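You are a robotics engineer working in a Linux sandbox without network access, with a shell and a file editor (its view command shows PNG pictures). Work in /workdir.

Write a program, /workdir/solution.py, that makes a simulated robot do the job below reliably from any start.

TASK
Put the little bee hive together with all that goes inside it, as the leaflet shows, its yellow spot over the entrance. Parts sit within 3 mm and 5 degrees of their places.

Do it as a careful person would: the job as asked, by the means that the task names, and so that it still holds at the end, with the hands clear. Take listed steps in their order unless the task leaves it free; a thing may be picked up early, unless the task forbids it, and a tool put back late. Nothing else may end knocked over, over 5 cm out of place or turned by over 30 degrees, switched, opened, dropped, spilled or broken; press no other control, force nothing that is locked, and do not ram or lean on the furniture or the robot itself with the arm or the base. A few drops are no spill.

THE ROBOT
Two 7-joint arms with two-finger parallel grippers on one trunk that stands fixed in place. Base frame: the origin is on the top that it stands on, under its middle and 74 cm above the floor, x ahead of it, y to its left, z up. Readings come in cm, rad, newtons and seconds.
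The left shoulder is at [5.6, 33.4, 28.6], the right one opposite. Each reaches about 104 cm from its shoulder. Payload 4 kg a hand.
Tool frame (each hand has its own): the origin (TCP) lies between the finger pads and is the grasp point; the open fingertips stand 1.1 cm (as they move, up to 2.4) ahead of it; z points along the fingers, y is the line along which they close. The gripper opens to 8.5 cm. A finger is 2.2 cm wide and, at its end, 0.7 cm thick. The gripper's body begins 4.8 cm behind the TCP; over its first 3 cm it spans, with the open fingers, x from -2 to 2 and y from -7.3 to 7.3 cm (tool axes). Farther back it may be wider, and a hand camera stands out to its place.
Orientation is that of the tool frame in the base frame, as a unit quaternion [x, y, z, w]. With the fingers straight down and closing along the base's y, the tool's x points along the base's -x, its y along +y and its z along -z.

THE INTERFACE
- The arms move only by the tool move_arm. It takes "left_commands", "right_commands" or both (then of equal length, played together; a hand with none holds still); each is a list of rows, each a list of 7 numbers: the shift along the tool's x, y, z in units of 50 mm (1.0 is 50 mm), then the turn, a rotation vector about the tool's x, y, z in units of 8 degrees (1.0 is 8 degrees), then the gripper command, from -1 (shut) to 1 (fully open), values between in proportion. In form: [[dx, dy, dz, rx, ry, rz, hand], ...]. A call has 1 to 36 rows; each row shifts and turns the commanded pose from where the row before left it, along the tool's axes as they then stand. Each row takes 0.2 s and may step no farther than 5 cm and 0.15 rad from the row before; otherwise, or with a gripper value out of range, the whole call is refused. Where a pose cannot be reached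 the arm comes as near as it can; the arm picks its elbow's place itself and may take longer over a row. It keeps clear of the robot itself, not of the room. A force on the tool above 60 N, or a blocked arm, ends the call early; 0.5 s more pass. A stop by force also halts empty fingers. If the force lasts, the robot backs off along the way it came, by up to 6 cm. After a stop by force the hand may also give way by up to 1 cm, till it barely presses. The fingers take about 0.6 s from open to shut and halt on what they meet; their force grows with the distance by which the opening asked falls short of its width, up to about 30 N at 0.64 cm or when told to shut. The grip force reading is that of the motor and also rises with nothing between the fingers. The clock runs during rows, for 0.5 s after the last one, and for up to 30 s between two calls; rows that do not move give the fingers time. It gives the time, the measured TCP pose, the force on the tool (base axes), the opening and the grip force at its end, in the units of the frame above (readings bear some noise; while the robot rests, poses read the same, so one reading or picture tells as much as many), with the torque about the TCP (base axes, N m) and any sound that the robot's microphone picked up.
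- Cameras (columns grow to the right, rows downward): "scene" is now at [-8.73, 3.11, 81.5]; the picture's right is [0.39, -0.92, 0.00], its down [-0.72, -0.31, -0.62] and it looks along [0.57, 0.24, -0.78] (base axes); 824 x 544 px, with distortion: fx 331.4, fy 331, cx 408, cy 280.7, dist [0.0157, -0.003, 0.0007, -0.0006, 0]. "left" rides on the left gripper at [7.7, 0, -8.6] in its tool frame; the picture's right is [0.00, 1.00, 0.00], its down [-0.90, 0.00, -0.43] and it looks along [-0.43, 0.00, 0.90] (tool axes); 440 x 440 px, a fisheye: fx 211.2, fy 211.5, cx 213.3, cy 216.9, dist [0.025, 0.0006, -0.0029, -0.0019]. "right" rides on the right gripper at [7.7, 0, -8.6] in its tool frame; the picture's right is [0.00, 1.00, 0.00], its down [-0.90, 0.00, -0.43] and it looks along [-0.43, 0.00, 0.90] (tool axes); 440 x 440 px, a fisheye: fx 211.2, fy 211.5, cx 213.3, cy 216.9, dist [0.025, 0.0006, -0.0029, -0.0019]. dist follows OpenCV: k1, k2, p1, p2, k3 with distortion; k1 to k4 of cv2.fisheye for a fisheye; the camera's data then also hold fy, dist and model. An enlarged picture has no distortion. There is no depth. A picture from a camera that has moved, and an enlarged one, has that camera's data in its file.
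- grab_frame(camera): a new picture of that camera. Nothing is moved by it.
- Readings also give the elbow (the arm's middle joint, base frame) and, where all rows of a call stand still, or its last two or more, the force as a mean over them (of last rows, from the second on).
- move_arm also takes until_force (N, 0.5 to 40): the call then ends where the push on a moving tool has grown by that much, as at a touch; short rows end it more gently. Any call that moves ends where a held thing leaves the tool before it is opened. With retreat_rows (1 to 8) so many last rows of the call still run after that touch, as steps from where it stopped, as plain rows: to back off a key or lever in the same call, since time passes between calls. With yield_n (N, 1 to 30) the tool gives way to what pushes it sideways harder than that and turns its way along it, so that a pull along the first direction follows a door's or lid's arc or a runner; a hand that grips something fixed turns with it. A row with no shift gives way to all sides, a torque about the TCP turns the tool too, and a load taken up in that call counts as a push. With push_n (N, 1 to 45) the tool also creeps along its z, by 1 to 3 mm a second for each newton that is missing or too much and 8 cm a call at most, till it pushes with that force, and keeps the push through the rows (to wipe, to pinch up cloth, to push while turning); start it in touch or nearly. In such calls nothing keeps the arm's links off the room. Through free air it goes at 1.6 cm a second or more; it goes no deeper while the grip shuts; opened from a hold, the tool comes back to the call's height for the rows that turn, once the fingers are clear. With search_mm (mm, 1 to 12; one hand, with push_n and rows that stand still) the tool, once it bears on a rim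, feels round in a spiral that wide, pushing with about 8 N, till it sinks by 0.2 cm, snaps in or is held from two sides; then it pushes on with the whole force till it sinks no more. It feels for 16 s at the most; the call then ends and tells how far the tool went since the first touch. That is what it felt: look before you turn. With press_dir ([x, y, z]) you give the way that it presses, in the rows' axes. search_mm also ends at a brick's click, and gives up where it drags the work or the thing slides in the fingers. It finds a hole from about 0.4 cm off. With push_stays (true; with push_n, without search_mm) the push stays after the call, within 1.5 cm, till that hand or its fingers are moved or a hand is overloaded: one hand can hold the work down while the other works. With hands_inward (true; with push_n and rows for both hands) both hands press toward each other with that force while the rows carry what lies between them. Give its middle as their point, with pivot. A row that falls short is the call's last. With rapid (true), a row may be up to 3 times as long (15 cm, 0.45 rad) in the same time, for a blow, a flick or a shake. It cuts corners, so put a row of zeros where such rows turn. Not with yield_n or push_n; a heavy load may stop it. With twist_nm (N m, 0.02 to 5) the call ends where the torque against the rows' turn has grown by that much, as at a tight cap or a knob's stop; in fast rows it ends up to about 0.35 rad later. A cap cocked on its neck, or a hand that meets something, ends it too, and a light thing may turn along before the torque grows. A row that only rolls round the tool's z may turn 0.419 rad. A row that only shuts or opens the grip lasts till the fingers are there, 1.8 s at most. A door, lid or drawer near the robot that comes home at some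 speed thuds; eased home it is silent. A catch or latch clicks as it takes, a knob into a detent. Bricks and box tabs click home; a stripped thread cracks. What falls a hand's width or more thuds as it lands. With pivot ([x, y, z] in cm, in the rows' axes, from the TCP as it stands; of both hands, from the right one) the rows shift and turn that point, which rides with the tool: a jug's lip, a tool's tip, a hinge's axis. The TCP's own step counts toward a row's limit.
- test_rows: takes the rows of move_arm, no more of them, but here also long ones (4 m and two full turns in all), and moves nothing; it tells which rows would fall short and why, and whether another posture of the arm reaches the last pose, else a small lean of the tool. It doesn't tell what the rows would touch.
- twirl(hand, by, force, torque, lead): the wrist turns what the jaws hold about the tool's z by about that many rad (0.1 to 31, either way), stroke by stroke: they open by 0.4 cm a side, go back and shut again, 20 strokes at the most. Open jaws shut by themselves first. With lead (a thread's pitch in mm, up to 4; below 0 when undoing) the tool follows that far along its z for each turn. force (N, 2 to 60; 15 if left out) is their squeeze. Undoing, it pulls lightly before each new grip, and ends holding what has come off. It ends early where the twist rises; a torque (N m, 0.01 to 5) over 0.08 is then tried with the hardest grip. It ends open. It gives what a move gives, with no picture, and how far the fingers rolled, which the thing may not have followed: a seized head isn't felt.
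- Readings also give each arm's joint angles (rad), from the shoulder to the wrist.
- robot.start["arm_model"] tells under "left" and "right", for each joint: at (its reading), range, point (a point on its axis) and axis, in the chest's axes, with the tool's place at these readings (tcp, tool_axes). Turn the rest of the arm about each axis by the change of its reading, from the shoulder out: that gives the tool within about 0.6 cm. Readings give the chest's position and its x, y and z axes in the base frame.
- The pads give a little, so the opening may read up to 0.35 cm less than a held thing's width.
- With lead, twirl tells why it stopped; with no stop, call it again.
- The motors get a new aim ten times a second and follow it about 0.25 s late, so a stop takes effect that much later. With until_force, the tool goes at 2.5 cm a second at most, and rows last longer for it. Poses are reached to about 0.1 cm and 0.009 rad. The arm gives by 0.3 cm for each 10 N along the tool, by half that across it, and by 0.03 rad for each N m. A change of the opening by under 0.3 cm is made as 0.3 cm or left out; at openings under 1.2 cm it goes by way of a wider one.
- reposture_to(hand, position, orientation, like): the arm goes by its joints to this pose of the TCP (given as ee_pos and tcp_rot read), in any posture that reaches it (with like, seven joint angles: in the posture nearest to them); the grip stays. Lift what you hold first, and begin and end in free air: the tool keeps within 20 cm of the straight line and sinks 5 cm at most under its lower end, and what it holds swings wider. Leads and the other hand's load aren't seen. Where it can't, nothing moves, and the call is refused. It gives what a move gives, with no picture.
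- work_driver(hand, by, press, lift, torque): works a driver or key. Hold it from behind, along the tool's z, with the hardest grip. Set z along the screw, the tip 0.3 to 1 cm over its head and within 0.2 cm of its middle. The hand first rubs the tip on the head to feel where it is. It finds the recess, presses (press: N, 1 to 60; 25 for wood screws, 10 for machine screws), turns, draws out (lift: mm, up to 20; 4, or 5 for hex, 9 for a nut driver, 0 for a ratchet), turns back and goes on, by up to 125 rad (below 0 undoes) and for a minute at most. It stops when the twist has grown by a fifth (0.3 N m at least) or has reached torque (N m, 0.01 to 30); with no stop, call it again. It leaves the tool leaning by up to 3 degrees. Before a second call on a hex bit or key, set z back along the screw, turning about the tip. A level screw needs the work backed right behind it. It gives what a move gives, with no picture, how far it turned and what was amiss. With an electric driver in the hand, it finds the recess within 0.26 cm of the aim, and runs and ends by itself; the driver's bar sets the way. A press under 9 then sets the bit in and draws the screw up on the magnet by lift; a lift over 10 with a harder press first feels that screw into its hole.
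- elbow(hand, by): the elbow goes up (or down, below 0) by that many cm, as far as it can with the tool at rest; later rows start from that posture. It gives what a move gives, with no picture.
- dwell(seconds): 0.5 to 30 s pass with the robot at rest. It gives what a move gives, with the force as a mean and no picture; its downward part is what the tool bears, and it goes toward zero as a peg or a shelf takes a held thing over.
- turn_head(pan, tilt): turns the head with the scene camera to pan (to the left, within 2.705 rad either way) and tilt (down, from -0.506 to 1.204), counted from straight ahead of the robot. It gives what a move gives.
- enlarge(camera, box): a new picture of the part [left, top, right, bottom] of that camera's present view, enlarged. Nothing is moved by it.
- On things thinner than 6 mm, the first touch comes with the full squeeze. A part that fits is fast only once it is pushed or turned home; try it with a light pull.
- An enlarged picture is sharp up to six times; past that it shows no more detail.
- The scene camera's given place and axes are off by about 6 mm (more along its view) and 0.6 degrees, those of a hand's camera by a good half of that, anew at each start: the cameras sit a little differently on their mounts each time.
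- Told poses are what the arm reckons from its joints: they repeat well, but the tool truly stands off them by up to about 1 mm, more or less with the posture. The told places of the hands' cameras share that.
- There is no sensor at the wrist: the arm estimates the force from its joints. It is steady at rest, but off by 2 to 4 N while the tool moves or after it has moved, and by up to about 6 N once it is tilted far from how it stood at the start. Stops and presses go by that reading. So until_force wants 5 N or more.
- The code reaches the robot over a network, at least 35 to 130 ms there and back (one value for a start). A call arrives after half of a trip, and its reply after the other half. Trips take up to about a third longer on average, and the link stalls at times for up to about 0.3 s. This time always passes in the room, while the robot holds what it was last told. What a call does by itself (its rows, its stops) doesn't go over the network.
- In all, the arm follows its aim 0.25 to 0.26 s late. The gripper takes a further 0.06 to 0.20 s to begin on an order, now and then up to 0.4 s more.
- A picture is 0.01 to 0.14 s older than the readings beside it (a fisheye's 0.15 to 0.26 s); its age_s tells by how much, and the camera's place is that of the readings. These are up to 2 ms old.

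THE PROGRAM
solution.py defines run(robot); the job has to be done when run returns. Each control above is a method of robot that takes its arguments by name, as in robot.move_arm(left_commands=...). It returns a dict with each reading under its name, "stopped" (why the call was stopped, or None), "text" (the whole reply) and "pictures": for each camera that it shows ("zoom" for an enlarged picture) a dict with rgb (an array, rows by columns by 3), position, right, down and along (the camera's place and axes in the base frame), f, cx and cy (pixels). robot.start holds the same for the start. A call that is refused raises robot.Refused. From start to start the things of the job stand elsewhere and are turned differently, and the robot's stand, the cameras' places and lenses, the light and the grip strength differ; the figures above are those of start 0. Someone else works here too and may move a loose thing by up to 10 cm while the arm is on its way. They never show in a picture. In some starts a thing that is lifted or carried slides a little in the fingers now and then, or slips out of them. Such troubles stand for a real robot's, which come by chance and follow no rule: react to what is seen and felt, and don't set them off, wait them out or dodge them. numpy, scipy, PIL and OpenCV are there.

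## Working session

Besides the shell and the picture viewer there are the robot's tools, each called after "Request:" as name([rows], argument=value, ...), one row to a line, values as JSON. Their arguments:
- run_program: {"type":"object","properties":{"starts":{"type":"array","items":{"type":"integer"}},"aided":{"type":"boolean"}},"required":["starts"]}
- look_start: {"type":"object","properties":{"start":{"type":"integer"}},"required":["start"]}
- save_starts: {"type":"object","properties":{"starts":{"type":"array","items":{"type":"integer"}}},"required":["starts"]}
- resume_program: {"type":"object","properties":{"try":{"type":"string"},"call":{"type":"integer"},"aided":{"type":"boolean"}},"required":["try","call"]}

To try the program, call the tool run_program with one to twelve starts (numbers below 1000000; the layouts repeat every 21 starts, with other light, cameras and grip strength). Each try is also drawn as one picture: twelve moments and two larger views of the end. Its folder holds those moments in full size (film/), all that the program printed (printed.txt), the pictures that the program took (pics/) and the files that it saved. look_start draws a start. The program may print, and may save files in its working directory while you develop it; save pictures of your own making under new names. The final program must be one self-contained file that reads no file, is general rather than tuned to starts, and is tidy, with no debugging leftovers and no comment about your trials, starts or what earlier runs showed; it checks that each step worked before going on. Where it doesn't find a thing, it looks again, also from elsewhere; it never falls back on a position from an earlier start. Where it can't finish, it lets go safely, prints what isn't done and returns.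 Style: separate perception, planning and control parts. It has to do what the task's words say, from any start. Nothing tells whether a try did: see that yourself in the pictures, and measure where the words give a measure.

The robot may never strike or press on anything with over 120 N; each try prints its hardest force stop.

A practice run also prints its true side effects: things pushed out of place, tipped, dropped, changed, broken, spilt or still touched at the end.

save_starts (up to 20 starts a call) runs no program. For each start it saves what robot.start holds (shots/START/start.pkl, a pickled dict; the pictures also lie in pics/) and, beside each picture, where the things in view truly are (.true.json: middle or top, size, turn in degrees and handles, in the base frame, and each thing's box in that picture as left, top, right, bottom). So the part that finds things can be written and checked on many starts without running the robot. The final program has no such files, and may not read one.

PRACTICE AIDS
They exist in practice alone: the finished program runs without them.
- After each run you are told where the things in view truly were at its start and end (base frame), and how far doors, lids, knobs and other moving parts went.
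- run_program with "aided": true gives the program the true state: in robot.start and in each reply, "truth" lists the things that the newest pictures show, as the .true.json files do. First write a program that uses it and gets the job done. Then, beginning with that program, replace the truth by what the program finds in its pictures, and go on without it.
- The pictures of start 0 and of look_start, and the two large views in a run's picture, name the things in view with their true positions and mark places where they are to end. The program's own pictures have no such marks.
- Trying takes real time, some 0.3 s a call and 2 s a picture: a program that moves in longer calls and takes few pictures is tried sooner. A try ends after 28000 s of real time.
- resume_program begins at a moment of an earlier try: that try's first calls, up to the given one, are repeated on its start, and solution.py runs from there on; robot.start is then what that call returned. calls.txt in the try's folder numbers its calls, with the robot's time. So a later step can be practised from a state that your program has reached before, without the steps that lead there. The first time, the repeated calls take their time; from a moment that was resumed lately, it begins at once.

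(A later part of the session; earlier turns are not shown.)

```bash
cd /workdir; cat src/f_planning*
```

```text
# ======================================================================== planning

class Setback(Exception):
    """Something went wrong that another attempt may mend."""


class Impasse(Exception):
    """The job cannot be taken further."""


@dataclass(frozen=True)
class Step:
    """A part, what bears it, its seat there, how far above the seat the two first meet and the push that it needs."""
    kind: str
    base: str
    seat: tuple
    entry: float
    press: float = 0.0


STEPS = (
    Step("block", "floor", (4.55, ENTRANCE, 1.2), 1.4),
    Step("body", "floor", (-1.25, 0, 2.6), 0.95),
    Step("excluder", "body", (0, GROOVE, -1.4), 11.4),
    *(Step("frame", "body", (0, slot, 0.8), 9.2) for slot in FRAME_SLOTS),
    Step("feeder", "body", (0, FEEDER_SLOT, 3.4), 7.3),
    Step("fondant", "feeder", (0, 0, 0.35), 7.15),
    Step("crown", "body", (0, 0, 10), 0.9),
    Step("cork", "crown", (0, BIG_HOLE, 1.1), 0.7, press=14),
    Step("plug", "crown", (0, SMALL_HOLE, -0.7), 2.5, press=14),
    Step("roof", "crown", (0, 0, -0.8), 4.5),
)

# ------------------------------------------------------------------------ grips

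TILTS = np.radians([0, 8, -8, 15, -15, 23, -23, 32, -32, 45, -45])
FAN = np.radians(np.arange(0, 360, 15))
DIAMETERS = [np.array([-np.sin(angle), np.cos(angle), 0]) for angle in FAN[:12]]


@dataclass(frozen=True, eq=False)
class Grip:
    """In a part's frame: the tool, the way that it comes in, the width between the pads, and how poor a choice it is."""
    tool: np.ndarray
    way: np.ndarray
    width: float
    cost: float


@dataclass(frozen=True)
class Handling:
    grips: list  # with which the part can be put in
    pinches: list  # with which it can be taken up when it has fallen over, to be handed on
    spins: int = 2  # how many ways round it fits
    release: float = 1.2  # how far the fingers open to let go
    soft: bool = False


def pinch(point, axis, angle, beyond, width):
    """The tool closing along an axis and turned about it, with its fingertips so far beyond a point."""
    ahead = X if axis[2] else -Z
    tool = pose(turn=axis * angle) @ pose(turn=np.c_[np.cross(axis, ahead), axis, ahead])
    return shifted(tool, point + tool[:3, 2] * (beyond - fingertip(width)))


def from_above(spots, width, depths, tilts=TILTS, cost=0.0):
    """Grips at points of a part's top, each with its line of closing; the fingers reach down to the depths."""
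    beyond = lambda depth, tilt: (depth / 2 - 1.1 * abs(np.sin(tilt))) / np.cos(tilt)
    return [Grip(pinch(spot - Z * depth / 2, side * axis, tilt, beyond(depth, tilt), width),
                 -Z, width, cost + 4 * abs(tilt) + 1.5 * min(rank, 2) + 3 * shallow)
            for (rank, (spot, axis)), (shallow, depth), tilt, side
            in product(enumerate(spots), enumerate(depths), tilts, SIDES)]


def all_round(spots, width, beyonds, angles=FAN, cost=0.0):
    """Grips at points within a part from all sides of the line of closing; the fingers reach so far beyond them."""
    tools = [(pinch(spot, side * axis, angle, beyond, width), shallow)
             for (spot, axis), (shallow, beyond), angle, side in product(spots, enumerate(beyonds), angles, SIDES)]
    return [Grip(tool, tool[:3, 2], width, cost + 2 * shallow) for tool, shallow in tools]


def walls(x, y, z):
    return ((-x, 0, z), X), ((x, 0, z), X), ((0, -y, z), Y), ((0, y, z), Y)


def along_x(xs, z, axis):
    return [((x, 0, z), axis) for x in xs]


def along_y(ys, z, axis):
    return [((0, y, z), axis) for y in ys]


def across(z):
    return [(z * Z, axis) for axis in DIAMETERS]


FLAT = FAN[[6, 18]]
HANDLING = {
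    "block": Handling(
        from_above(along_y((0, -1.5, 1.5), 1.4, X), 1.2, (1.2, 0.9)),
        all_round(along_y((0,), 0.7, Y), 6.0, (0.3, 0)) + all_round(along_y((-2, 2), 0.7, Z), 1.4, (0.3, 0), cost=1)
        + all_round(along_y((-2, 2), 0.7, X), 1.2, (0.3, 0), cost=1), release=0.8),
    "body": Handling(
        from_above(walls(5.8, 8.9, 10), 1.2, (3.2, 2.6)), all_round(walls(5.8, 8.9, 1.5), 1.2, (1.5, 0)), spins=1),
    "excluder": Handling(
        from_above(along_x((0, -2.5, 2.5), 12.1, Y), 0.4, (2.4, 1.4)),
        all_round([spot for z in (1.2, 6, 11) for spot in along_x((-4, 4), z, Y)], 0.4, (1,))),
    "frame": Handling(
        from_above(along_x((0, -2.5, 2.5), 10.1, Y), 1.4, (1.7, 1.1, 0.6)),
        all_round([spot for z in (0.5, 4, 9.2) for spot in along_x((-4.4, 4.4), z, Y)], 1.4, (1,))
        + all_round(along_x((-4.5, 4.5), 4, X), 0.53, (-0.25,), FLAT)
        + all_round(along_x((0, -2.7, 2.7), 0.3, Z), 0.6, (-0.25,), FLAT, cost=1)
        + all_round(along_x((-2.7, 2.7), 9.35, Z), 1.5, (-0.25,), FLAT), release=0.4),
    "feeder": Handling(
        from_above(along_x((0, -2, 2), 7.5, Y), 4.2, (1.6, 0.8))
        + from_above(along_x((-5.2, 5.2), 7.5, X), 1.0, (1.3, 0.9), cost=6),
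        all_round(along_x((-3.5, 3.5), 3, Y), 4.2, (1, 0)) + all_round(along_x((-3.5, 3.5), 3.75, Z), 7.5, (1, 0), cost=1),
        release=0.6),
    "fondant": Handling(
        from_above(along_x((0, -2, 2), 6.8, Y), 3.2, (1.9, 1.0)),
        all_round(along_x((-2.8, 2.8), 2.5, Y), 3.2, (1, 0)) + all_round(along_x((-2.8, 2.8), 3.4, Z), 6.8, (1, 0), cost=1),
        release=0.5, soft=True),
    "crown": Handling(
        from_above(walls(6.1, 9.2, 3.7), 0.6, (1.7, 1.3)), all_round(walls(6.1, 9.2, 0), 0.6, (1, 0.4)), spins=1),
    "cork": Handling(
        from_above(across(2.1), 3.2, (1.15, 0.8), TILTS[:7]), all_round(across(1.4), 3.2, (0.5, 0.3)), spins=4, release=0.8),
    "plug": Handling(
        from_above(across(3.8), 2.2, (1.1, 0.8), TILTS[:7]),
        all_round(across(1.2), 1.2, (0.6, 0.1)) + all_round(across(1.0), 1.2, (0.3,), cost=2), spins=4, release=0.8),
    "roof": Handling(
        from_above(along_y((0,), 7.2, X), 1.76, (1.8, 1.3)), all_round(walls(6.9, 10, 1.5), 0.6, (1.5, 0))),
}

# ------------------------------------------------------------------------ plans

HOVER, STAGE = 2.5, 9.0  # fingertips off a part, and off one that the other hand holds
LIFT, APPROACH = 4.0, 2.5  # a part off its place, and over its entry
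EMPTY_ROOM, LOADED_ROOM = 4.0, 2.4  # round a hand on its way
EASY_REACH = 69.0  # ahead of the robot, with the fingers straight down
MEETING_POINTS = list(product((48, 55), (-10, 0, 10), (24, 30, 36)))
MEETING_TURNS = Rotation.random(2000, 0).as_matrix()
SHOVES = [(*shift, 0) for distance in (4, 8, 13) for shift in circle(distance, corners=12)]
SHOVING_TOOLS = [tool_pose((0, 0, 0), np.array([*lean, 0, roll])) for roll in steps(2.4, 0.8)
                 for lean in ((0, 0), *circle(0.3, corners=8), *circle(0.6, corners=8))]


def miss_of(thing, seat):
    """How a part stands off a pose: the shift of its middle, its tilt and its turn."""
    local = inverse(seat) @ thing.pose
    turn = 0.0 if thing.kind in ROUND else np.arctan2(local[1, 0], local[0, 0])
    period = 2 * np.pi / HANDLING[thing.kind].spins
    return (transform(local, thing.shape.middle) - thing.shape.middle, tilt_of(local),
            abs((turn + period / 2) % period - period / 2))


def seated(thing, seat, slack=1.0):
    shift, tilt, turn = miss_of(thing, seat)
    return max(length(shift[:2]) / 0.26, abs(shift[2]) / 0.2, tilt / 0.065, turn / 0.065) < slack


def strain(hand, tool):
    """How awkward a pose is for the arm."""
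    angles = lean_and_roll(tool)
    return max(length(wrist_of(tool) - shoulder(hand)) - 66, 0) / 3 + 0.1 * angles[3] ** 2 + length(angles[:3]) ** 2


def cheapest_first(options):
    return [option for _, option in sorted(options, key=lambda each: each[0])]


def station(point, roll, height):
    """A pose from which a hand's camera looks down on a point."""
    return pose((point[0] - (1 if roll else 5), point[1], height), -0.21 * Y) @ pose(turn=roll * Z) @ FACING


def route(hand, start, end, load, obstacles, room, rise=0.0):
    """Waypoints straight up, across and straight down: the lowest way that leaves room, or None."""
    raised = lambda tool, height: shifted(tool, Z * max(height - tool[2, 3], 0))
    first = start[2, 3] + rise
    for margin, height in product((room, room / 2, room / 5), min(first, end[2, 3]) + np.arange(0, 29, 1.5)):
        up, over = raised(start, max(height, first)), raised(end, height)
        count = 3 + int(length(over[:3, 3] - up[:3, 3]) / 2.5 + 8 * angle_between(up, over))
        way = [between(up, over, share) for share in np.linspace(0, 1, count)]
        reached = [within_reach(hand, tool) for tool in way]
        if reached[-1 if up[2, 3] == start[2, 3] else 0] and reached == sorted(reached) \
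                and all(gap(load(tool), obstacles, margin + 0.1) >= margin for tool in way[1:]):
            return [up, over, end]
    return None


@dataclass(eq=False)
class Plan:
    """How one hand takes a part to a place: to its seat, or to where the other hand takes it over."""
    thing: Thing
    hand: str
    grip: Grip
    base: Thing
    place: np.ndarray = None  # in the base's frame
    entry: float = 0.0
    press: float = 0.0
    opening: float = FULL_OPENING
    taker: "Plan" = None

    @property
    def grasp(self):
        return self.thing.pose @ self.grip.tool

    @property
    def released(self):
        """The opening with which the fingers let go."""
        return np.clip(self.grip.width + HANDLING[self.thing.kind].release, 1.6, FULL_OPENING)

    def drawn_back(self, tool, room=HOVER):
        """The tool, drawn back from where it grips until the fingertips are so far off the part."""
        way, tips = self.grip.way, [(side * 1.1, 0, fingertip(self.grip.width)) for side in SIDES]
        depth = (transform(self.grip.tool, tips) @ way).max() - (self.thing.shape.corners @ way).min()
        return tool @ pose(-self.grip.tool[:3, :3].T @ way * (depth + room))

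    def clear(self, tool, opening, obstacles, margin):
        """Whether the hand has room at a grip and on its way in or out."""
        back = self.drawn_back(tool)
        return all(gap(hand_solids(tool + (back - tool) * share, opening), obstacles, margin + 0.1) > margin
                   for share in (0, 0.3, 0.6, 1))

    def seat(self, height=0.0):
        return shifted(self.base.pose @ self.place, Z * height)

    def tool(self, height=0.0):
        return self.seat(height) @ self.grip.tool

    def load(self, tool):
        return [*hand_solids(tool, self.grip.width), (self.thing.shape, tool @ inverse(self.grip.tool))]


class Planner:
    """Chooses grips, places and where to look from."""

    def __init__(self, scene):
        self.scene = scene
        self.tried = []  # a grip that has been used on the present part is a second choice

    def obstacles(self, *left_out):
        return [*solids_of(without(self.scene.things, *left_out)), (KEEP_OUT, self.scene.one("board").pose)]

    def watcher(self, hand):
        """The other hand at its post."""
        return hand_solids(self.post(other_hand(hand)), FULL_OPENING)

    def around(self, plan):
        """What the hand and its load have to keep clear of."""
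        return self.obstacles(plan.thing) + self.watcher(plan.hand)

    def next_part(self, step):
        """Of the loose parts for a step, the one nearest to the hive."""
        self.tried = []
        return min((thing for thing in self.scene.loose if thing.kind == step.kind),
                   key=lambda thing: length(thing.middle - self.scene.hive[0].middle))

    def seat(self, step):
        return self.scene.one(step.base).pose @ pose(step.seat)

    def plan(self, step, thing):
        """The best plan for a part as it lies: with one hand if that can be done, else with two, else None."""
        plan = next(chain(self.direct(step, thing), self.relays(step, thing)), None)
        self.tried += [plan.grip] if plan else []
        return plan

    def grasps(self, thing, grips):
        """The hands and grips with which a part is within reach, each with its cost."""
        aside = thing.middle[1] - self.scene.hive[0].middle[1]
        for (hand, side), grip in product(HANDS.items(), grips):
            tool = thing.pose @ grip.tool
            if tool[2, 2] < -0.2 and within_reach(hand, tool) and within_reach(hand, shifted(tool, Z * (LIFT + 2))):
                yield grip.cost + strain(hand, tool) + max(-aside * side - 8, 0) / 3 + self.tried.count(grip), hand, grip

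    def finishes(self, step, thing, hand, grip):
        """The plans in which a hand with this grip reaches the seat, each with its cost."""
        spins = HANDLING[step.kind].spins
        for spin in np.arange(spins) * 2 * np.pi / spins:
            plan = Plan(thing, hand, grip, self.scene.one(step.base), pose(step.seat, Z * spin), step.entry, step.press)
            if within_reach(hand, plan.tool()) and within_reach(hand, plan.tool(step.entry + 2 * APPROACH)):
                yield strain(hand, plan.tool()), plan

    def direct(self, step, thing):
        for plan in cheapest_first((cost + more + 0.5 * angle_between(plan.grasp, plan.tool()), plan)
                                   for cost, hand, grip in self.grasps(thing, HANDLING[step.kind].grips)
                                   for more, plan in self.finishes(step, thing, hand, grip)):
            if self.drop(plan) is not None and self.can_take(plan) \
                    and self.can_carry(plan, plan.grasp, plan.tool(plan.entry + APPROACH), LIFT):
                yield plan

    def relays(self, step, thing):
        handling = HANDLING[step.kind]
        givers = cheapest_first((cost, Plan(thing, hand, grip, self.scene.one("board")))
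                                for cost, hand, grip in self.grasps(thing, handling.pinches + handling.grips))
        for giver in islice(filter(self.can_take, givers), 16):
            for giver.taker in islice(self.takers(step, giver, giver.grasp), 3):
                if self.meet(giver, giver.taker):
                    yield giver

    def takers(self, step, giver, tool):
        """The plans in which the other hand takes a part from one that holds it with its tool at a pose."""
        holding = hand_solids(tool, giver.grip.width)
        for plan in cheapest_first((grip.cost + cost, plan) for grip in HANDLING[step.kind].grips
                                   for cost, plan in self.finishes(step, giver.thing, other_hand(giver.hand), grip)):
            if giver.clear(tool, giver.released, hand_solids(plan.grasp, plan.grip.width), 0.35) \
                    and self.open_for(plan, holding, 0.35) and self.drop(plan) is not None:
                yield plan

    def meet(self, giver, taker):
        """Gives the giver a place in the air at which both hands have room. False if there is none."""
        options, turns = [], MEETING_TURNS
        for plan in (giver, taker):
            ways = turns @ plan.grip.tool[:3, 2]
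            turns = turns[(ways[:, 2] < 0.1) & (ways[:, 1] * HANDS[plan.hand] < -0.3)]
        for turn, point in product(turns, MEETING_POINTS):
            frame = pose(point - turn @ giver.thing.shape.middle, turn)
            tools = [(plan, frame @ plan.grip.tool) for plan in (giver, taker)]
            if all(within_reach(plan.hand, tool) and within_reach(plan.hand, plan.drawn_back(tool, STAGE))
                   for plan, tool in tools):
                options.append((sum(strain(plan.hand, tool) for plan, tool in tools) + point[2] / 20, frame))
        roomy = (frame for frame in cheapest_first(options) if all(
            gap(plan.load(frame @ plan.grip.tool), self.around(giver) if plan is giver else self.obstacles(plan.thing), 4) == 4
            for plan in (giver, taker)))
        for frame in islice(roomy, 4):
            giver.place, took = inverse(giver.base.pose) @ frame, frame @ taker.grip.tool
            if self.can_carry(giver, giver.grasp, giver.tool(), LIFT) \
                    and self.can_carry(taker, took, taker.tool(taker.entry + APPROACH), 0) \
                    and self.can_travel(taker, taker.drawn_back(took, STAGE), giver.load(giver.tool())):
                return True
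        return False

    def can_take(self, plan):
        return self.open_for(plan, self.around(plan), 0.04) \
            and self.can_travel(plan, plan.drawn_back(plan.grasp), self.watcher(plan.hand) + solids_of([plan.thing]))

    def can_travel(self, plan, end, others):
        return route(plan.hand, self.post(plan.hand), end, lambda tool: hand_solids(tool, plan.opening),
                     self.obstacles(plan.thing) + others, EMPTY_ROOM) is not None

    def can_carry(self, plan, start, end, rise):
        return route(plan.hand, start, end, plan.load, self.around(plan), LOADED_ROOM, rise) is not None

    @staticmethod
    def open_for(plan, obstacles, margin):
        """Gives a plan the widest opening that has room on the way in. False if there is none."""
        fits = lambda room: plan.clear(plan.grasp, plan.grip.width + room, obstacles, margin)
        if not (fits(0.35) and plan.clear(plan.grasp, plan.grip.width + 0.35, solids_of([plan.thing]), 0.04)):
            return False
        plan.opening = plan.grip.width + next((room for room in (2.0, 1.4, 0.9, 0.6) if fits(room) and fits(1.3 * room)
                                               and plan.grip.width + room <= FULL_OPENING), 0.35)
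        return True

    def drop(self, plan):
        """How far above its seat a part has to be let go for the fingers to stay clear; None if too far."""
        obstacles, most = self.obstacles(plan.thing), 0.0 if plan.press else 0.4 * plan.entry
        clear = lambda height: all(gap(hand_solids(plan.tool(height), opening), obstacles, 0.2) > 0.06
                                   for opening in (plan.released, plan.grip.width))
        return next(height for height in (*np.arange(0, most, 0.1), most) if clear(height)) if clear(most) else None

    def rooms(self, thing, spots):
        """How far each spot is from the other things that rise above it; tall ones count as nearer."""
        taken = np.concatenate([transform(other.pose, other.shape.skin[::2]) for other in without(self.scene.things, thing)])
        lines = taken - spots[:, None]
        return np.where(lines[..., 2] > 0.3, length(lines[..., :2]) - 0.3 * lines[..., 2], np.inf).min(1)

    def resting_place(self, plan):
        """The tool's pose with which a held part stands on the roomiest spot of the board that the hand reaches."""
        board = self.scene.one("board")
        spots = grid(bounds(board.shape.corners[:, :2], -7), 2.0).reshape(-1, 2)
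        spots = transform(board.pose, np.c_[spots, np.full(len(spots), BOARD_HEIGHT)])
        spots = spots[np.argsort(-self.rooms(plan.thing, spots))]
        tools = (pose(spot, plan.seat()[:3, :3]) @ plan.grip.tool for spot in spots)
        return next(tool for tool in tools if within_reach(plan.hand, shifted(tool, Z * 12)))

    def shove(self, thing):
        """A hand and the waypoints along which its shut fingers push a hemmed-in part to more room, or None."""
        foot = np.append(thing.middle[:2], thing.corners[:, 2].min())
        low, high = bounds(self.scene.hive[0].corners if foot[2] > 8 else self.scene.one("board").corners, -3)
        shifts = np.array([shift for shift in SHOVES if ((low < foot + shift) & (foot + shift < high))[:2].all()] or [0 * Z])
        ends, obstacles = foot + shifts, self.obstacles(thing)
        costs = 0.2 * length(shifts) + np.maximum(ends[:, 0] - EASY_REACH, 0) - np.minimum(self.rooms(thing, ends), 7)
        for shift in shifts[np.argsort(costs)]:
            if all(gap([(thing.shape, shifted(thing.pose, some + 0.2 * Z))], obstacles, 0) > -0.1
                   for some in np.linspace(0 * Z, shift, 12)):
                if found := next(self.pushes(thing, foot, shift), None):
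                    return found
        return None

    def pushes(self, thing, foot, shift):
        """The hands and waypoints with which shut fingers come down behind a part, push it and go up again."""
        way = unit(shift)
        behind = foot + way * (((thing.corners - foot) @ way).min() - 1.5)
        reach = pose(-Z * (np.ptp(thing.corners[:, 2]) + HOVER))
        options = []
        for hand, tool in product(HANDS, SHOVING_TOOLS):
            start = shifted(tool, behind - tool[:3, 2] * fingertip(0) + Z * (0.2 + np.abs(tool[2, :2]) @ (1.1, 0.7)))
            end = shifted(start, shift + 0.6 * way)
            path = [start @ reach, start, end, shifted(end, -way) @ reach]
            if all(within_reach(hand, tool) for tool in path):
                options.append((strain(hand, start), (hand, path)))
        for hand, path in cheapest_first(options):
            around = self.obstacles(thing) + self.watcher(hand)
            legs = zip(path, path[1:], (around + solids_of([thing]), around, around))
            if all(gap(hand_solids(tool, 0), obstacles, 0.2) > 0.1
                   for one, other, obstacles in legs for tool in np.linspace(other, one, 6)):
                yield hand, path

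    def post(self, hand):
        """Where an idle hand watches the hive from."""
        side, middle = HANDS[hand], self.scene.hive[0].middle
        return pose((middle[0] - 6, middle[1] + 28.5 * side, 34), -0.26 * Y) @ pose(turn=-0.96 * side * X) @ FACING

    def lookout(self, hand, point, roll):
        """The pose nearest over a point from which a hand can look down on it."""
        height = self.scene.corners[:, 2].max() + 10
        poses = (station(point + (shoulder(hand) - point) * share, roll, height) for share in np.arange(0, 0.6, 0.04))
        return next((tool for tool in poses if within_reach(hand, tool)), self.post(hand))
```

```bash
cd /workdir; sed -n 1,330p src/e_percept*
```

```text
# For each material: the ranges of hue (degrees), saturation and brightness.
COLOURS = {
    "blue": ((175, 230), (0.14, 1), (0.1, 1)),
    "green": ((95, 170), (0.33, 1), (0.08, 1)),
    "red": ((-12, 16), (0.52, 1), (0.2, 1)),
    "orange": ((10, 40), (0.72, 1), (0.1, 1)),
    "yellow": ((38, 64), (0.5, 1), (0.3, 1)),
    "wood": ((12, 44), (0.27, 0.75), (0.15, 1)),
    "wax": ((22, 50), (0.55, 1), (0.08, 1)),
    "cell": ((18, 48), (0.42, 0.9), (0.15, 1)),
    "cream": ((-180, 180), (0, 0.33), (0.42, 1)),
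    "white": ((-180, 180), (0, 0.3), (0.38, 1)),
    "tin": ((-180, 180), (0, 0.3), (0.35, 1)),
    "slate": ((-180, 180), (0, 0.25), (0.12, 0.55)),
    "hole": ((-180, 180), (0, 1), (0, 0.25)),
}
COLOURS["grid"] = COLOURS["green"]
WAYS = 8  # edge directions that are told apart


@dataclass(eq=False)
class Thing:
    kind: str
    pose: np.ndarray
    settled: bool = True  # it rests flat on something, so its height and tilt are known

    @property
    def shape(self):
        return SHAPES[self.kind]

    @property
    def middle(self):
        return transform(self.pose, self.shape.middle)

    @property
    def corners(self):
        return transform(self.pose, self.shape.corners)


def solids_of(things):
    return [(thing.shape, thing.pose) for thing in things]


def interpolate(image, pixels):
    grid = pixels.reshape(len(pixels), -1, 2).astype(np.float32)
    values = cv2.remap(image, grid, None, cv2.INTER_LINEAR, borderMode=cv2.BORDER_REPLICATE)
    return values.reshape(pixels.shape[:-1] + image.shape[2:])


@dataclass(eq=False)
class Mount:
    """How a camera truly sits against its told place, and how far its bearer may turn off its own."""
    play: float
    error: np.ndarray = field(default_factory=lambda: np.eye(4))


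class View:
    """A picture, the place that it was taken from and the robot's own parts that may be in it."""

    def __init__(self, picture, mount, solids, limbs):
        self.rgb, self.lens, self.told = picture["rgb"], Lens(picture), camera_pose(picture)
        self.mount, self.solids, self.limbs = mount, solids, limbs
        self.wobble = np.eye(4)  # how far the arm or head stood off its told pose
        self.maps = {}

    @property
    def place(self):
        return self.told @ self.mount.error @ self.wobble

    def project(self, points):
        return self.lens.pixels(transform(inverse(self.place), points))

    def scale(self, point):
        """Pixels to a cm at a point."""
        return self.lens.focal[0] / length(point - self.place[:3, 3])

    def depth(self, rays, solids):
        """How far rays from the camera go before they meet the solids or the robot."""
        eye, depth = self.place[:3, 3], np.full(len(rays), np.inf)
        for swell, some in ((0.0, solids), (0.15, self.solids)):
            for shape, frame in some:
                depth = np.minimum(depth, shape.cast(transform(inverse(frame), eye), rays @ frame[:3, :3], swell))
        balls = self.limbs - eye
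        along = rays @ balls.T
        met = (along > 0) & ((balls ** 2).sum(1) - along ** 2 < ARM_RADIUS ** 2)
        return np.minimum(depth, np.where(met, along, np.inf).min(1, initial=np.inf))

    def sees(self, points, solids):
        rays = points - self.place[:3, 3]
        shown = self.lens.shows(self.project(points))
        shown[shown] = self.depth(unit(rays[shown]), solids) > length(rays[shown]) - 0.1
        return shown

    def edges_of(self, thing, others):
        """The places and directions of the thing's edge points that are in sight."""
        shown = thing.shape.edges_in_sight(transform(inverse(thing.pose), self.place[:3, 3]))
        places, ways = transform(thing.pose, thing.shape.edges[0][shown]), thing.shape.edges[1][shown]
        shown = self.sees(places, solids_of(other for other in others if other is not thing))
        return places[shown], ways[shown] @ thing.pose[:3, :3].T

    @cached_property
    def smooth(self):
        return cv2.GaussianBlur(np.log(self.rgb.astype(np.float32) + 25), (0, 0), 0.7)

    def colour_map(self, material):
        """How well each pixel's colour goes with a material, from 0 to 1."""
        if material not in self.maps:
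            hsv = cv2.cvtColor(cv2.blur(self.rgb, (3, 3)).astype(np.float32) / 255, cv2.COLOR_RGB2HSV)
            (first, last), *ranges = COLOURS[material]
            off_hue = np.abs((hsv[..., 0] - (first + last) / 2 + 180) % 360 - 180) - (last - first) / 2
            fit = np.clip(1 - off_hue / 8, 0, 1)
            for channel, (low, high) in zip((1, 2), ranges):
                fit *= np.clip(1 - np.maximum(low - hsv[..., channel], hsv[..., channel] - high) / 0.1, 0, 1)
            self.maps[material] = fit
        return self.maps[material]

    def edge_maps(self, slack):
        """For each direction, how strong an edge lies within some pixels of each pixel."""
        slack = int(np.clip(round(slack), 1, 16))
        if slack not in self.maps:
            across, down = (cv2.Sobel(self.smooth, cv2.CV_32F, *order) / 8 for order in ((1, 0), (0, 1)))
            disc = cv2.getStructuringElement(cv2.MORPH_ELLIPSE, (slack | 1, slack | 1))
            maps = []
            for angle in np.arange(WAYS) * np.pi / WAYS:
                step = length(down * np.cos(angle) - across * np.sin(angle))
                drift = length(across * np.cos(angle) + down * np.sin(angle))
                strength = np.maximum(step - 1.5 * drift, 0).astype(np.float32)
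                strength = strength ** 2 / (strength ** 2 + 0.05 ** 2)
                maps.append(cv2.GaussianBlur(cv2.dilate(strength, disc), (0, 0), slack / 2.5))
            self.maps[slack] = np.array(maps)
        return self.maps[slack]

    def depth_map(self, solids):
        """The depth of the solids and the robot at every fourth pixel."""
        width, height = self.lens.size
        pixels = np.stack(np.meshgrid(np.arange(1.5, width + 1, 4), np.arange(1.5, height + 1, 4)), -1)
        rays = self.lens.rays(pixels.reshape(-1, 2)) @ self.place[:3, :3].T
        return self.depth(rays, solids).reshape(pixels.shape[:2])

    def steps_across(self, places, ways, reach):
        """For each edge point: its normal in the picture, and where and how strong the steps of colour along it are."""
        pixels = self.project(places)
        along = unit(self.project(places + 0.02 * ways) - pixels)
        normals = along[:, ::-1] * (-1, 1)
        offsets = steps(int(reach) + 1, 0.5)
        line = pixels[:, None] + normals[:, None] * offsets[:, None]
        colours = sum(interpolate(self.smooth, line + along[:, None] * k) for k in (-2, 0, 2)) / 3
        slope = length(colours[:, 2:] - colours[:, :-2])
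        before, here, after = slope[:, :-2], slope[:, 1:-1], slope[:, 2:]
        peak = (here > before) & (here >= after) & (here > 0.02)
        where = offsets[2:-2] + 0.25 * (before - after) / np.minimum(before - 2 * here + after, -1e-6)
        strength = np.where(peak, here / (here + 0.08), 0) ** 2
        best = np.argsort(-strength, axis=1)[:, :6]
        return normals, np.take_along_axis(where * peak, best, 1), np.take_along_axis(strength, best, 1)


# ------------------------------------------------------------------------ fitting edges

@dataclass
class Freedom:
    """Things that move as one, and how far along and about the axes of a frame they may be off."""
    things: list
    frame: np.ndarray
    spread: tuple


def standing(things, shift=0.5, rise=1e-3):
    return Freedom(things, pose(things[0].middle), (shift, shift, rise, 1e-4, 1e-4, shift / 8))


def unbound(thing):
    return Freedom([thing], pose(thing.middle), (0.4, 0.4, 0.4, 0.05, 0.05, 0.05))


def gripped(thing, tool):
    return Freedom([thing], tool, (0.3, 0.12, 0.3, 0.015, 0.05, 0.015))


def fit(views, freedoms, scenery, blurs=(0.2, 0.1, 0.05), calibrate=False):
    """Moves the free things, and the views a little, until the things' edges lie on those in the pictures."""
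    for view in views:
        view.wobble = np.eye(4)
    mounts = list(dict.fromkeys(view.mount for view in views)) if calibrate else []
    spreads = ([freedom.spread for freedom in freedoms] + [(0.05,) * 3 + (view.mount.play,) * 3 for view in views]
               + [(0.8,) * 3 + (0.012,) * 3] * len(mounts))
    slots = {id(unknown): 6 * k + np.arange(6) for k, unknown in enumerate([*freedoms, *views, *mounts])}
    firmness = 1 / np.concatenate(spreads) ** 2
    moved = np.zeros(len(firmness))
    for blur in blurs:
        readings = []
        for view, freedom in product(views, freedoms):
            cameras = [view, view.mount] if calibrate else [view]
            for thing in freedom.things:
                places, ways = view.edges_of(thing, scenery)
                if len(places) < 6:
                    continue
                scale, pixels = view.scale(places.mean(0)), view.project(places)
                normals, where, strength = view.steps_across(places, ways, max(3, 3 * blur * scale))
                pull = np.stack([((view.project(places + 1e-3 * axis) - pixels) * normals).sum(1) * 1e3
                                 for axis in (X, Y, Z)], 1)
                rates = np.hstack([twist_rates(freedom.frame, places, pull)]
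                                  + [-twist_rates(view.place, places, pull)] * len(cameras))
                readings.append((np.concatenate([slots[id(unknown)] for unknown in (freedom, *cameras)]),
                                 rates, where, strength, max(0.8, blur * scale)))
        change = solve_edges(readings, firmness, moved)
        moved += change
        motion = lambda unknown: pose(*change[slots[id(unknown)]].reshape(2, 3))
        for freedom in freedoms:
            for thing in freedom.things:
                thing.pose = freedom.frame @ motion(freedom) @ inverse(freedom.frame) @ thing.pose
        for view in views:
            view.wobble = view.wobble @ motion(view)
        for mount in mounts:
            mount.error = mount.error @ motion(mount)


def solve_edges(readings, firmness, moved):
    """Least squares in which each edge point is drawn to the steps of colour near it."""
    change = np.zeros(len(moved))
    for _ in range(8):
        normal, right = np.diag(firmness), -firmness * (moved + change)
        for slots, rates, where, strength, width in readings:
            miss = where - (rates @ change[slots])[:, None]
            share = strength * np.exp(-0.5 * (miss / width) ** 2)
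            share /= (share.sum(1, keepdims=True) + 0.1) * 5 * width ** 2
            normal[np.ix_(slots, slots)] += rates.T @ (rates * share.sum(1, keepdims=True))
            right[slots] += rates.T @ (share * miss).sum(1)
        change += np.linalg.solve(normal, right)
    return change


def twist_rates(frame, places, pull):
    """How fast edge points move in the picture with a shift and a turn in the frame's axes."""
    pull = pull @ frame[:3, :3]
    return np.c_[pull, np.cross(transform(inverse(frame), places), pull)]


def evidence(views, thing, scenery, unseen=0.0):
    """How well the views bear out that the thing is where it is thought to be, from 0 to 1."""
    met, colours = [], []
    for view in views:
        places, ways = view.edges_of(thing, scenery)
        if len(places) < 6:
            continue
        _, where, strength = view.steps_across(places, ways, 5)
        width = max(1.0, 0.06 * view.scale(thing.middle))
        met.append((np.minimum(strength / 0.15, 1) * np.exp(-0.5 * (where / width) ** 2)).max(1))
        shown = thing.shape.faces_in_sight(transform(inverse(thing.pose), view.place[:3, 3]))
        places, materials = transform(thing.pose, thing.shape.faces[0][shown]), thing.shape.faces[2][shown]
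        shown = view.sees(places, solids_of(other for other in scenery if other is not thing))
        for material in set(materials[shown]):
            colours.append(interpolate(view.colour_map(material), view.project(places[shown & (materials == material)])))
    if sum(map(len, met)) < 15 or not colours:
        return unseen
    return float(np.concatenate(met).mean() * np.sqrt(np.concatenate(colours).mean()))


# ------------------------------------------------------------------------ searching

CELL = 0.5  # of a map of heights
SIGHT_LINES = np.array([way for way in product(range(-2, 3), repeat=3) if max(map(abs, way)) == 2], float)


@lru_cache(maxsize=None)
def sketch(kind):
    """A few edge and face points of a kind, and which of them show from each of SIGHT_LINES."""
    shape = SHAPES[kind]
    edges = np.random.default_rng(0).permutation(len(shape.edges[0]))[:220]
    faces = np.arange(110)
    eyes = shape.middle + 60 * unit(SIGHT_LINES + (0.03, 0.02, 0.01))
    return (edges, np.array([shape.edges_in_sight(eye, edges) for eye in eyes]),
            faces, np.array([shape.faces_in_sight(eye, faces) for eye in eyes]))


class Search:
    """Scores many poses of one kind of thing at once, by colour and by edges."""

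    def __init__(self, views, kind, scenery):
        self.views, self.kind, self.shape = views, kind, SHAPES[kind]
        self.solids = solids_of(thing for thing in scenery if thing.kind != "board")
        self.depths = [view.depth_map(self.solids) for view in views]
        self.step = np.clip(self.shape.radius / 4, 0.7, 2.5)
        count = int(np.clip(1.3 * self.shape.radius / self.step, 3, 15)) * 4
        self.headings = np.outer(np.arange(count) * 2 * np.pi / count, Z)

    def scores(self, poses, slack):
        """With no slack given, by colour alone."""
        if len(poses) > 3000:
            return np.concatenate([self.scores(some, slack) for some in np.array_split(poses, 2)])
        edges, edges_shown, faces, faces_shown = sketch(self.kind)
        sums, counts = np.zeros((2, len(poses))), np.zeros((2, len(poses)))
        for view, depth in zip(self.views, self.depths):
            local = (inverse(view.place) @ poses).astype(np.float32)
            turns, shifts = local[:, :3, :3], local[:, :3, 3]
            eyes = -np.einsum("kij,ki->kj", turns, shifts) - self.shape.middle
            lines = (eyes @ unit(SIGHT_LINES).T).argmax(1)

            def sample(places, shown):
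                which, index = np.nonzero(shown[lines])
                points = (turns @ places.T.astype(np.float32))[which, :, index] + shifts[which]
                pixels = view.lens.pixels(points)
                cells = np.clip(pixels + 0.5, 0, view.lens.size - 1).astype(int)
                gap = depth[cells[:, 1] // 4, cells[:, 0] // 4] - length(points)
                free = view.lens.shows(pixels) & (gap > -0.3)
                return which[free], index[free], points[free], pixels[free], cells[free], gap[free] > 0.3

            def add(row, which, values):
                sums[row] += np.bincount(which, values, len(poses))
                counts[row] += np.bincount(which, minlength=len(poses))

            which, index, _, _, cells, own = sample(self.shape.faces[0][faces], faces_shown)
            materials, material = np.unique(self.shape.faces[2][faces], return_inverse=True)
            maps = np.array([view.colour_map(name) for name in materials])
            add(0, which, own * maps[material[index], cells[:, 1], cells[:, 0]])
            if slack:
                which, index, points, pixels, cells, own = sample(self.shape.edges[0][edges], edges_shown)
                ways = (turns @ self.shape.edges[1][edges].T.astype(np.float32))[which, :, index]
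                along = view.lens.pixels(points + 0.2 * ways) - pixels
                way = np.round(np.arctan2(along[:, 1], along[:, 0]) * WAYS / np.pi).astype(int) % WAYS
                maps = view.edge_maps(slack * view.scale(poses[:, :3, 3].mean(0)))
                add(1, which, own * maps[way, cells[:, 1], cells[:, 0]])
        colour, edge = sums / (counts + 8)
        return np.sqrt(colour) * edge if slack else colour

    def likely(self, poses):
        """The poses whose colour fits nearly as well as the best one's."""
        scores = self.scores(poses, None)
        return poses[np.argsort(-scores)[:np.clip((scores > 0.7 * scores.max()).sum(), 3000, 24000)]]
```

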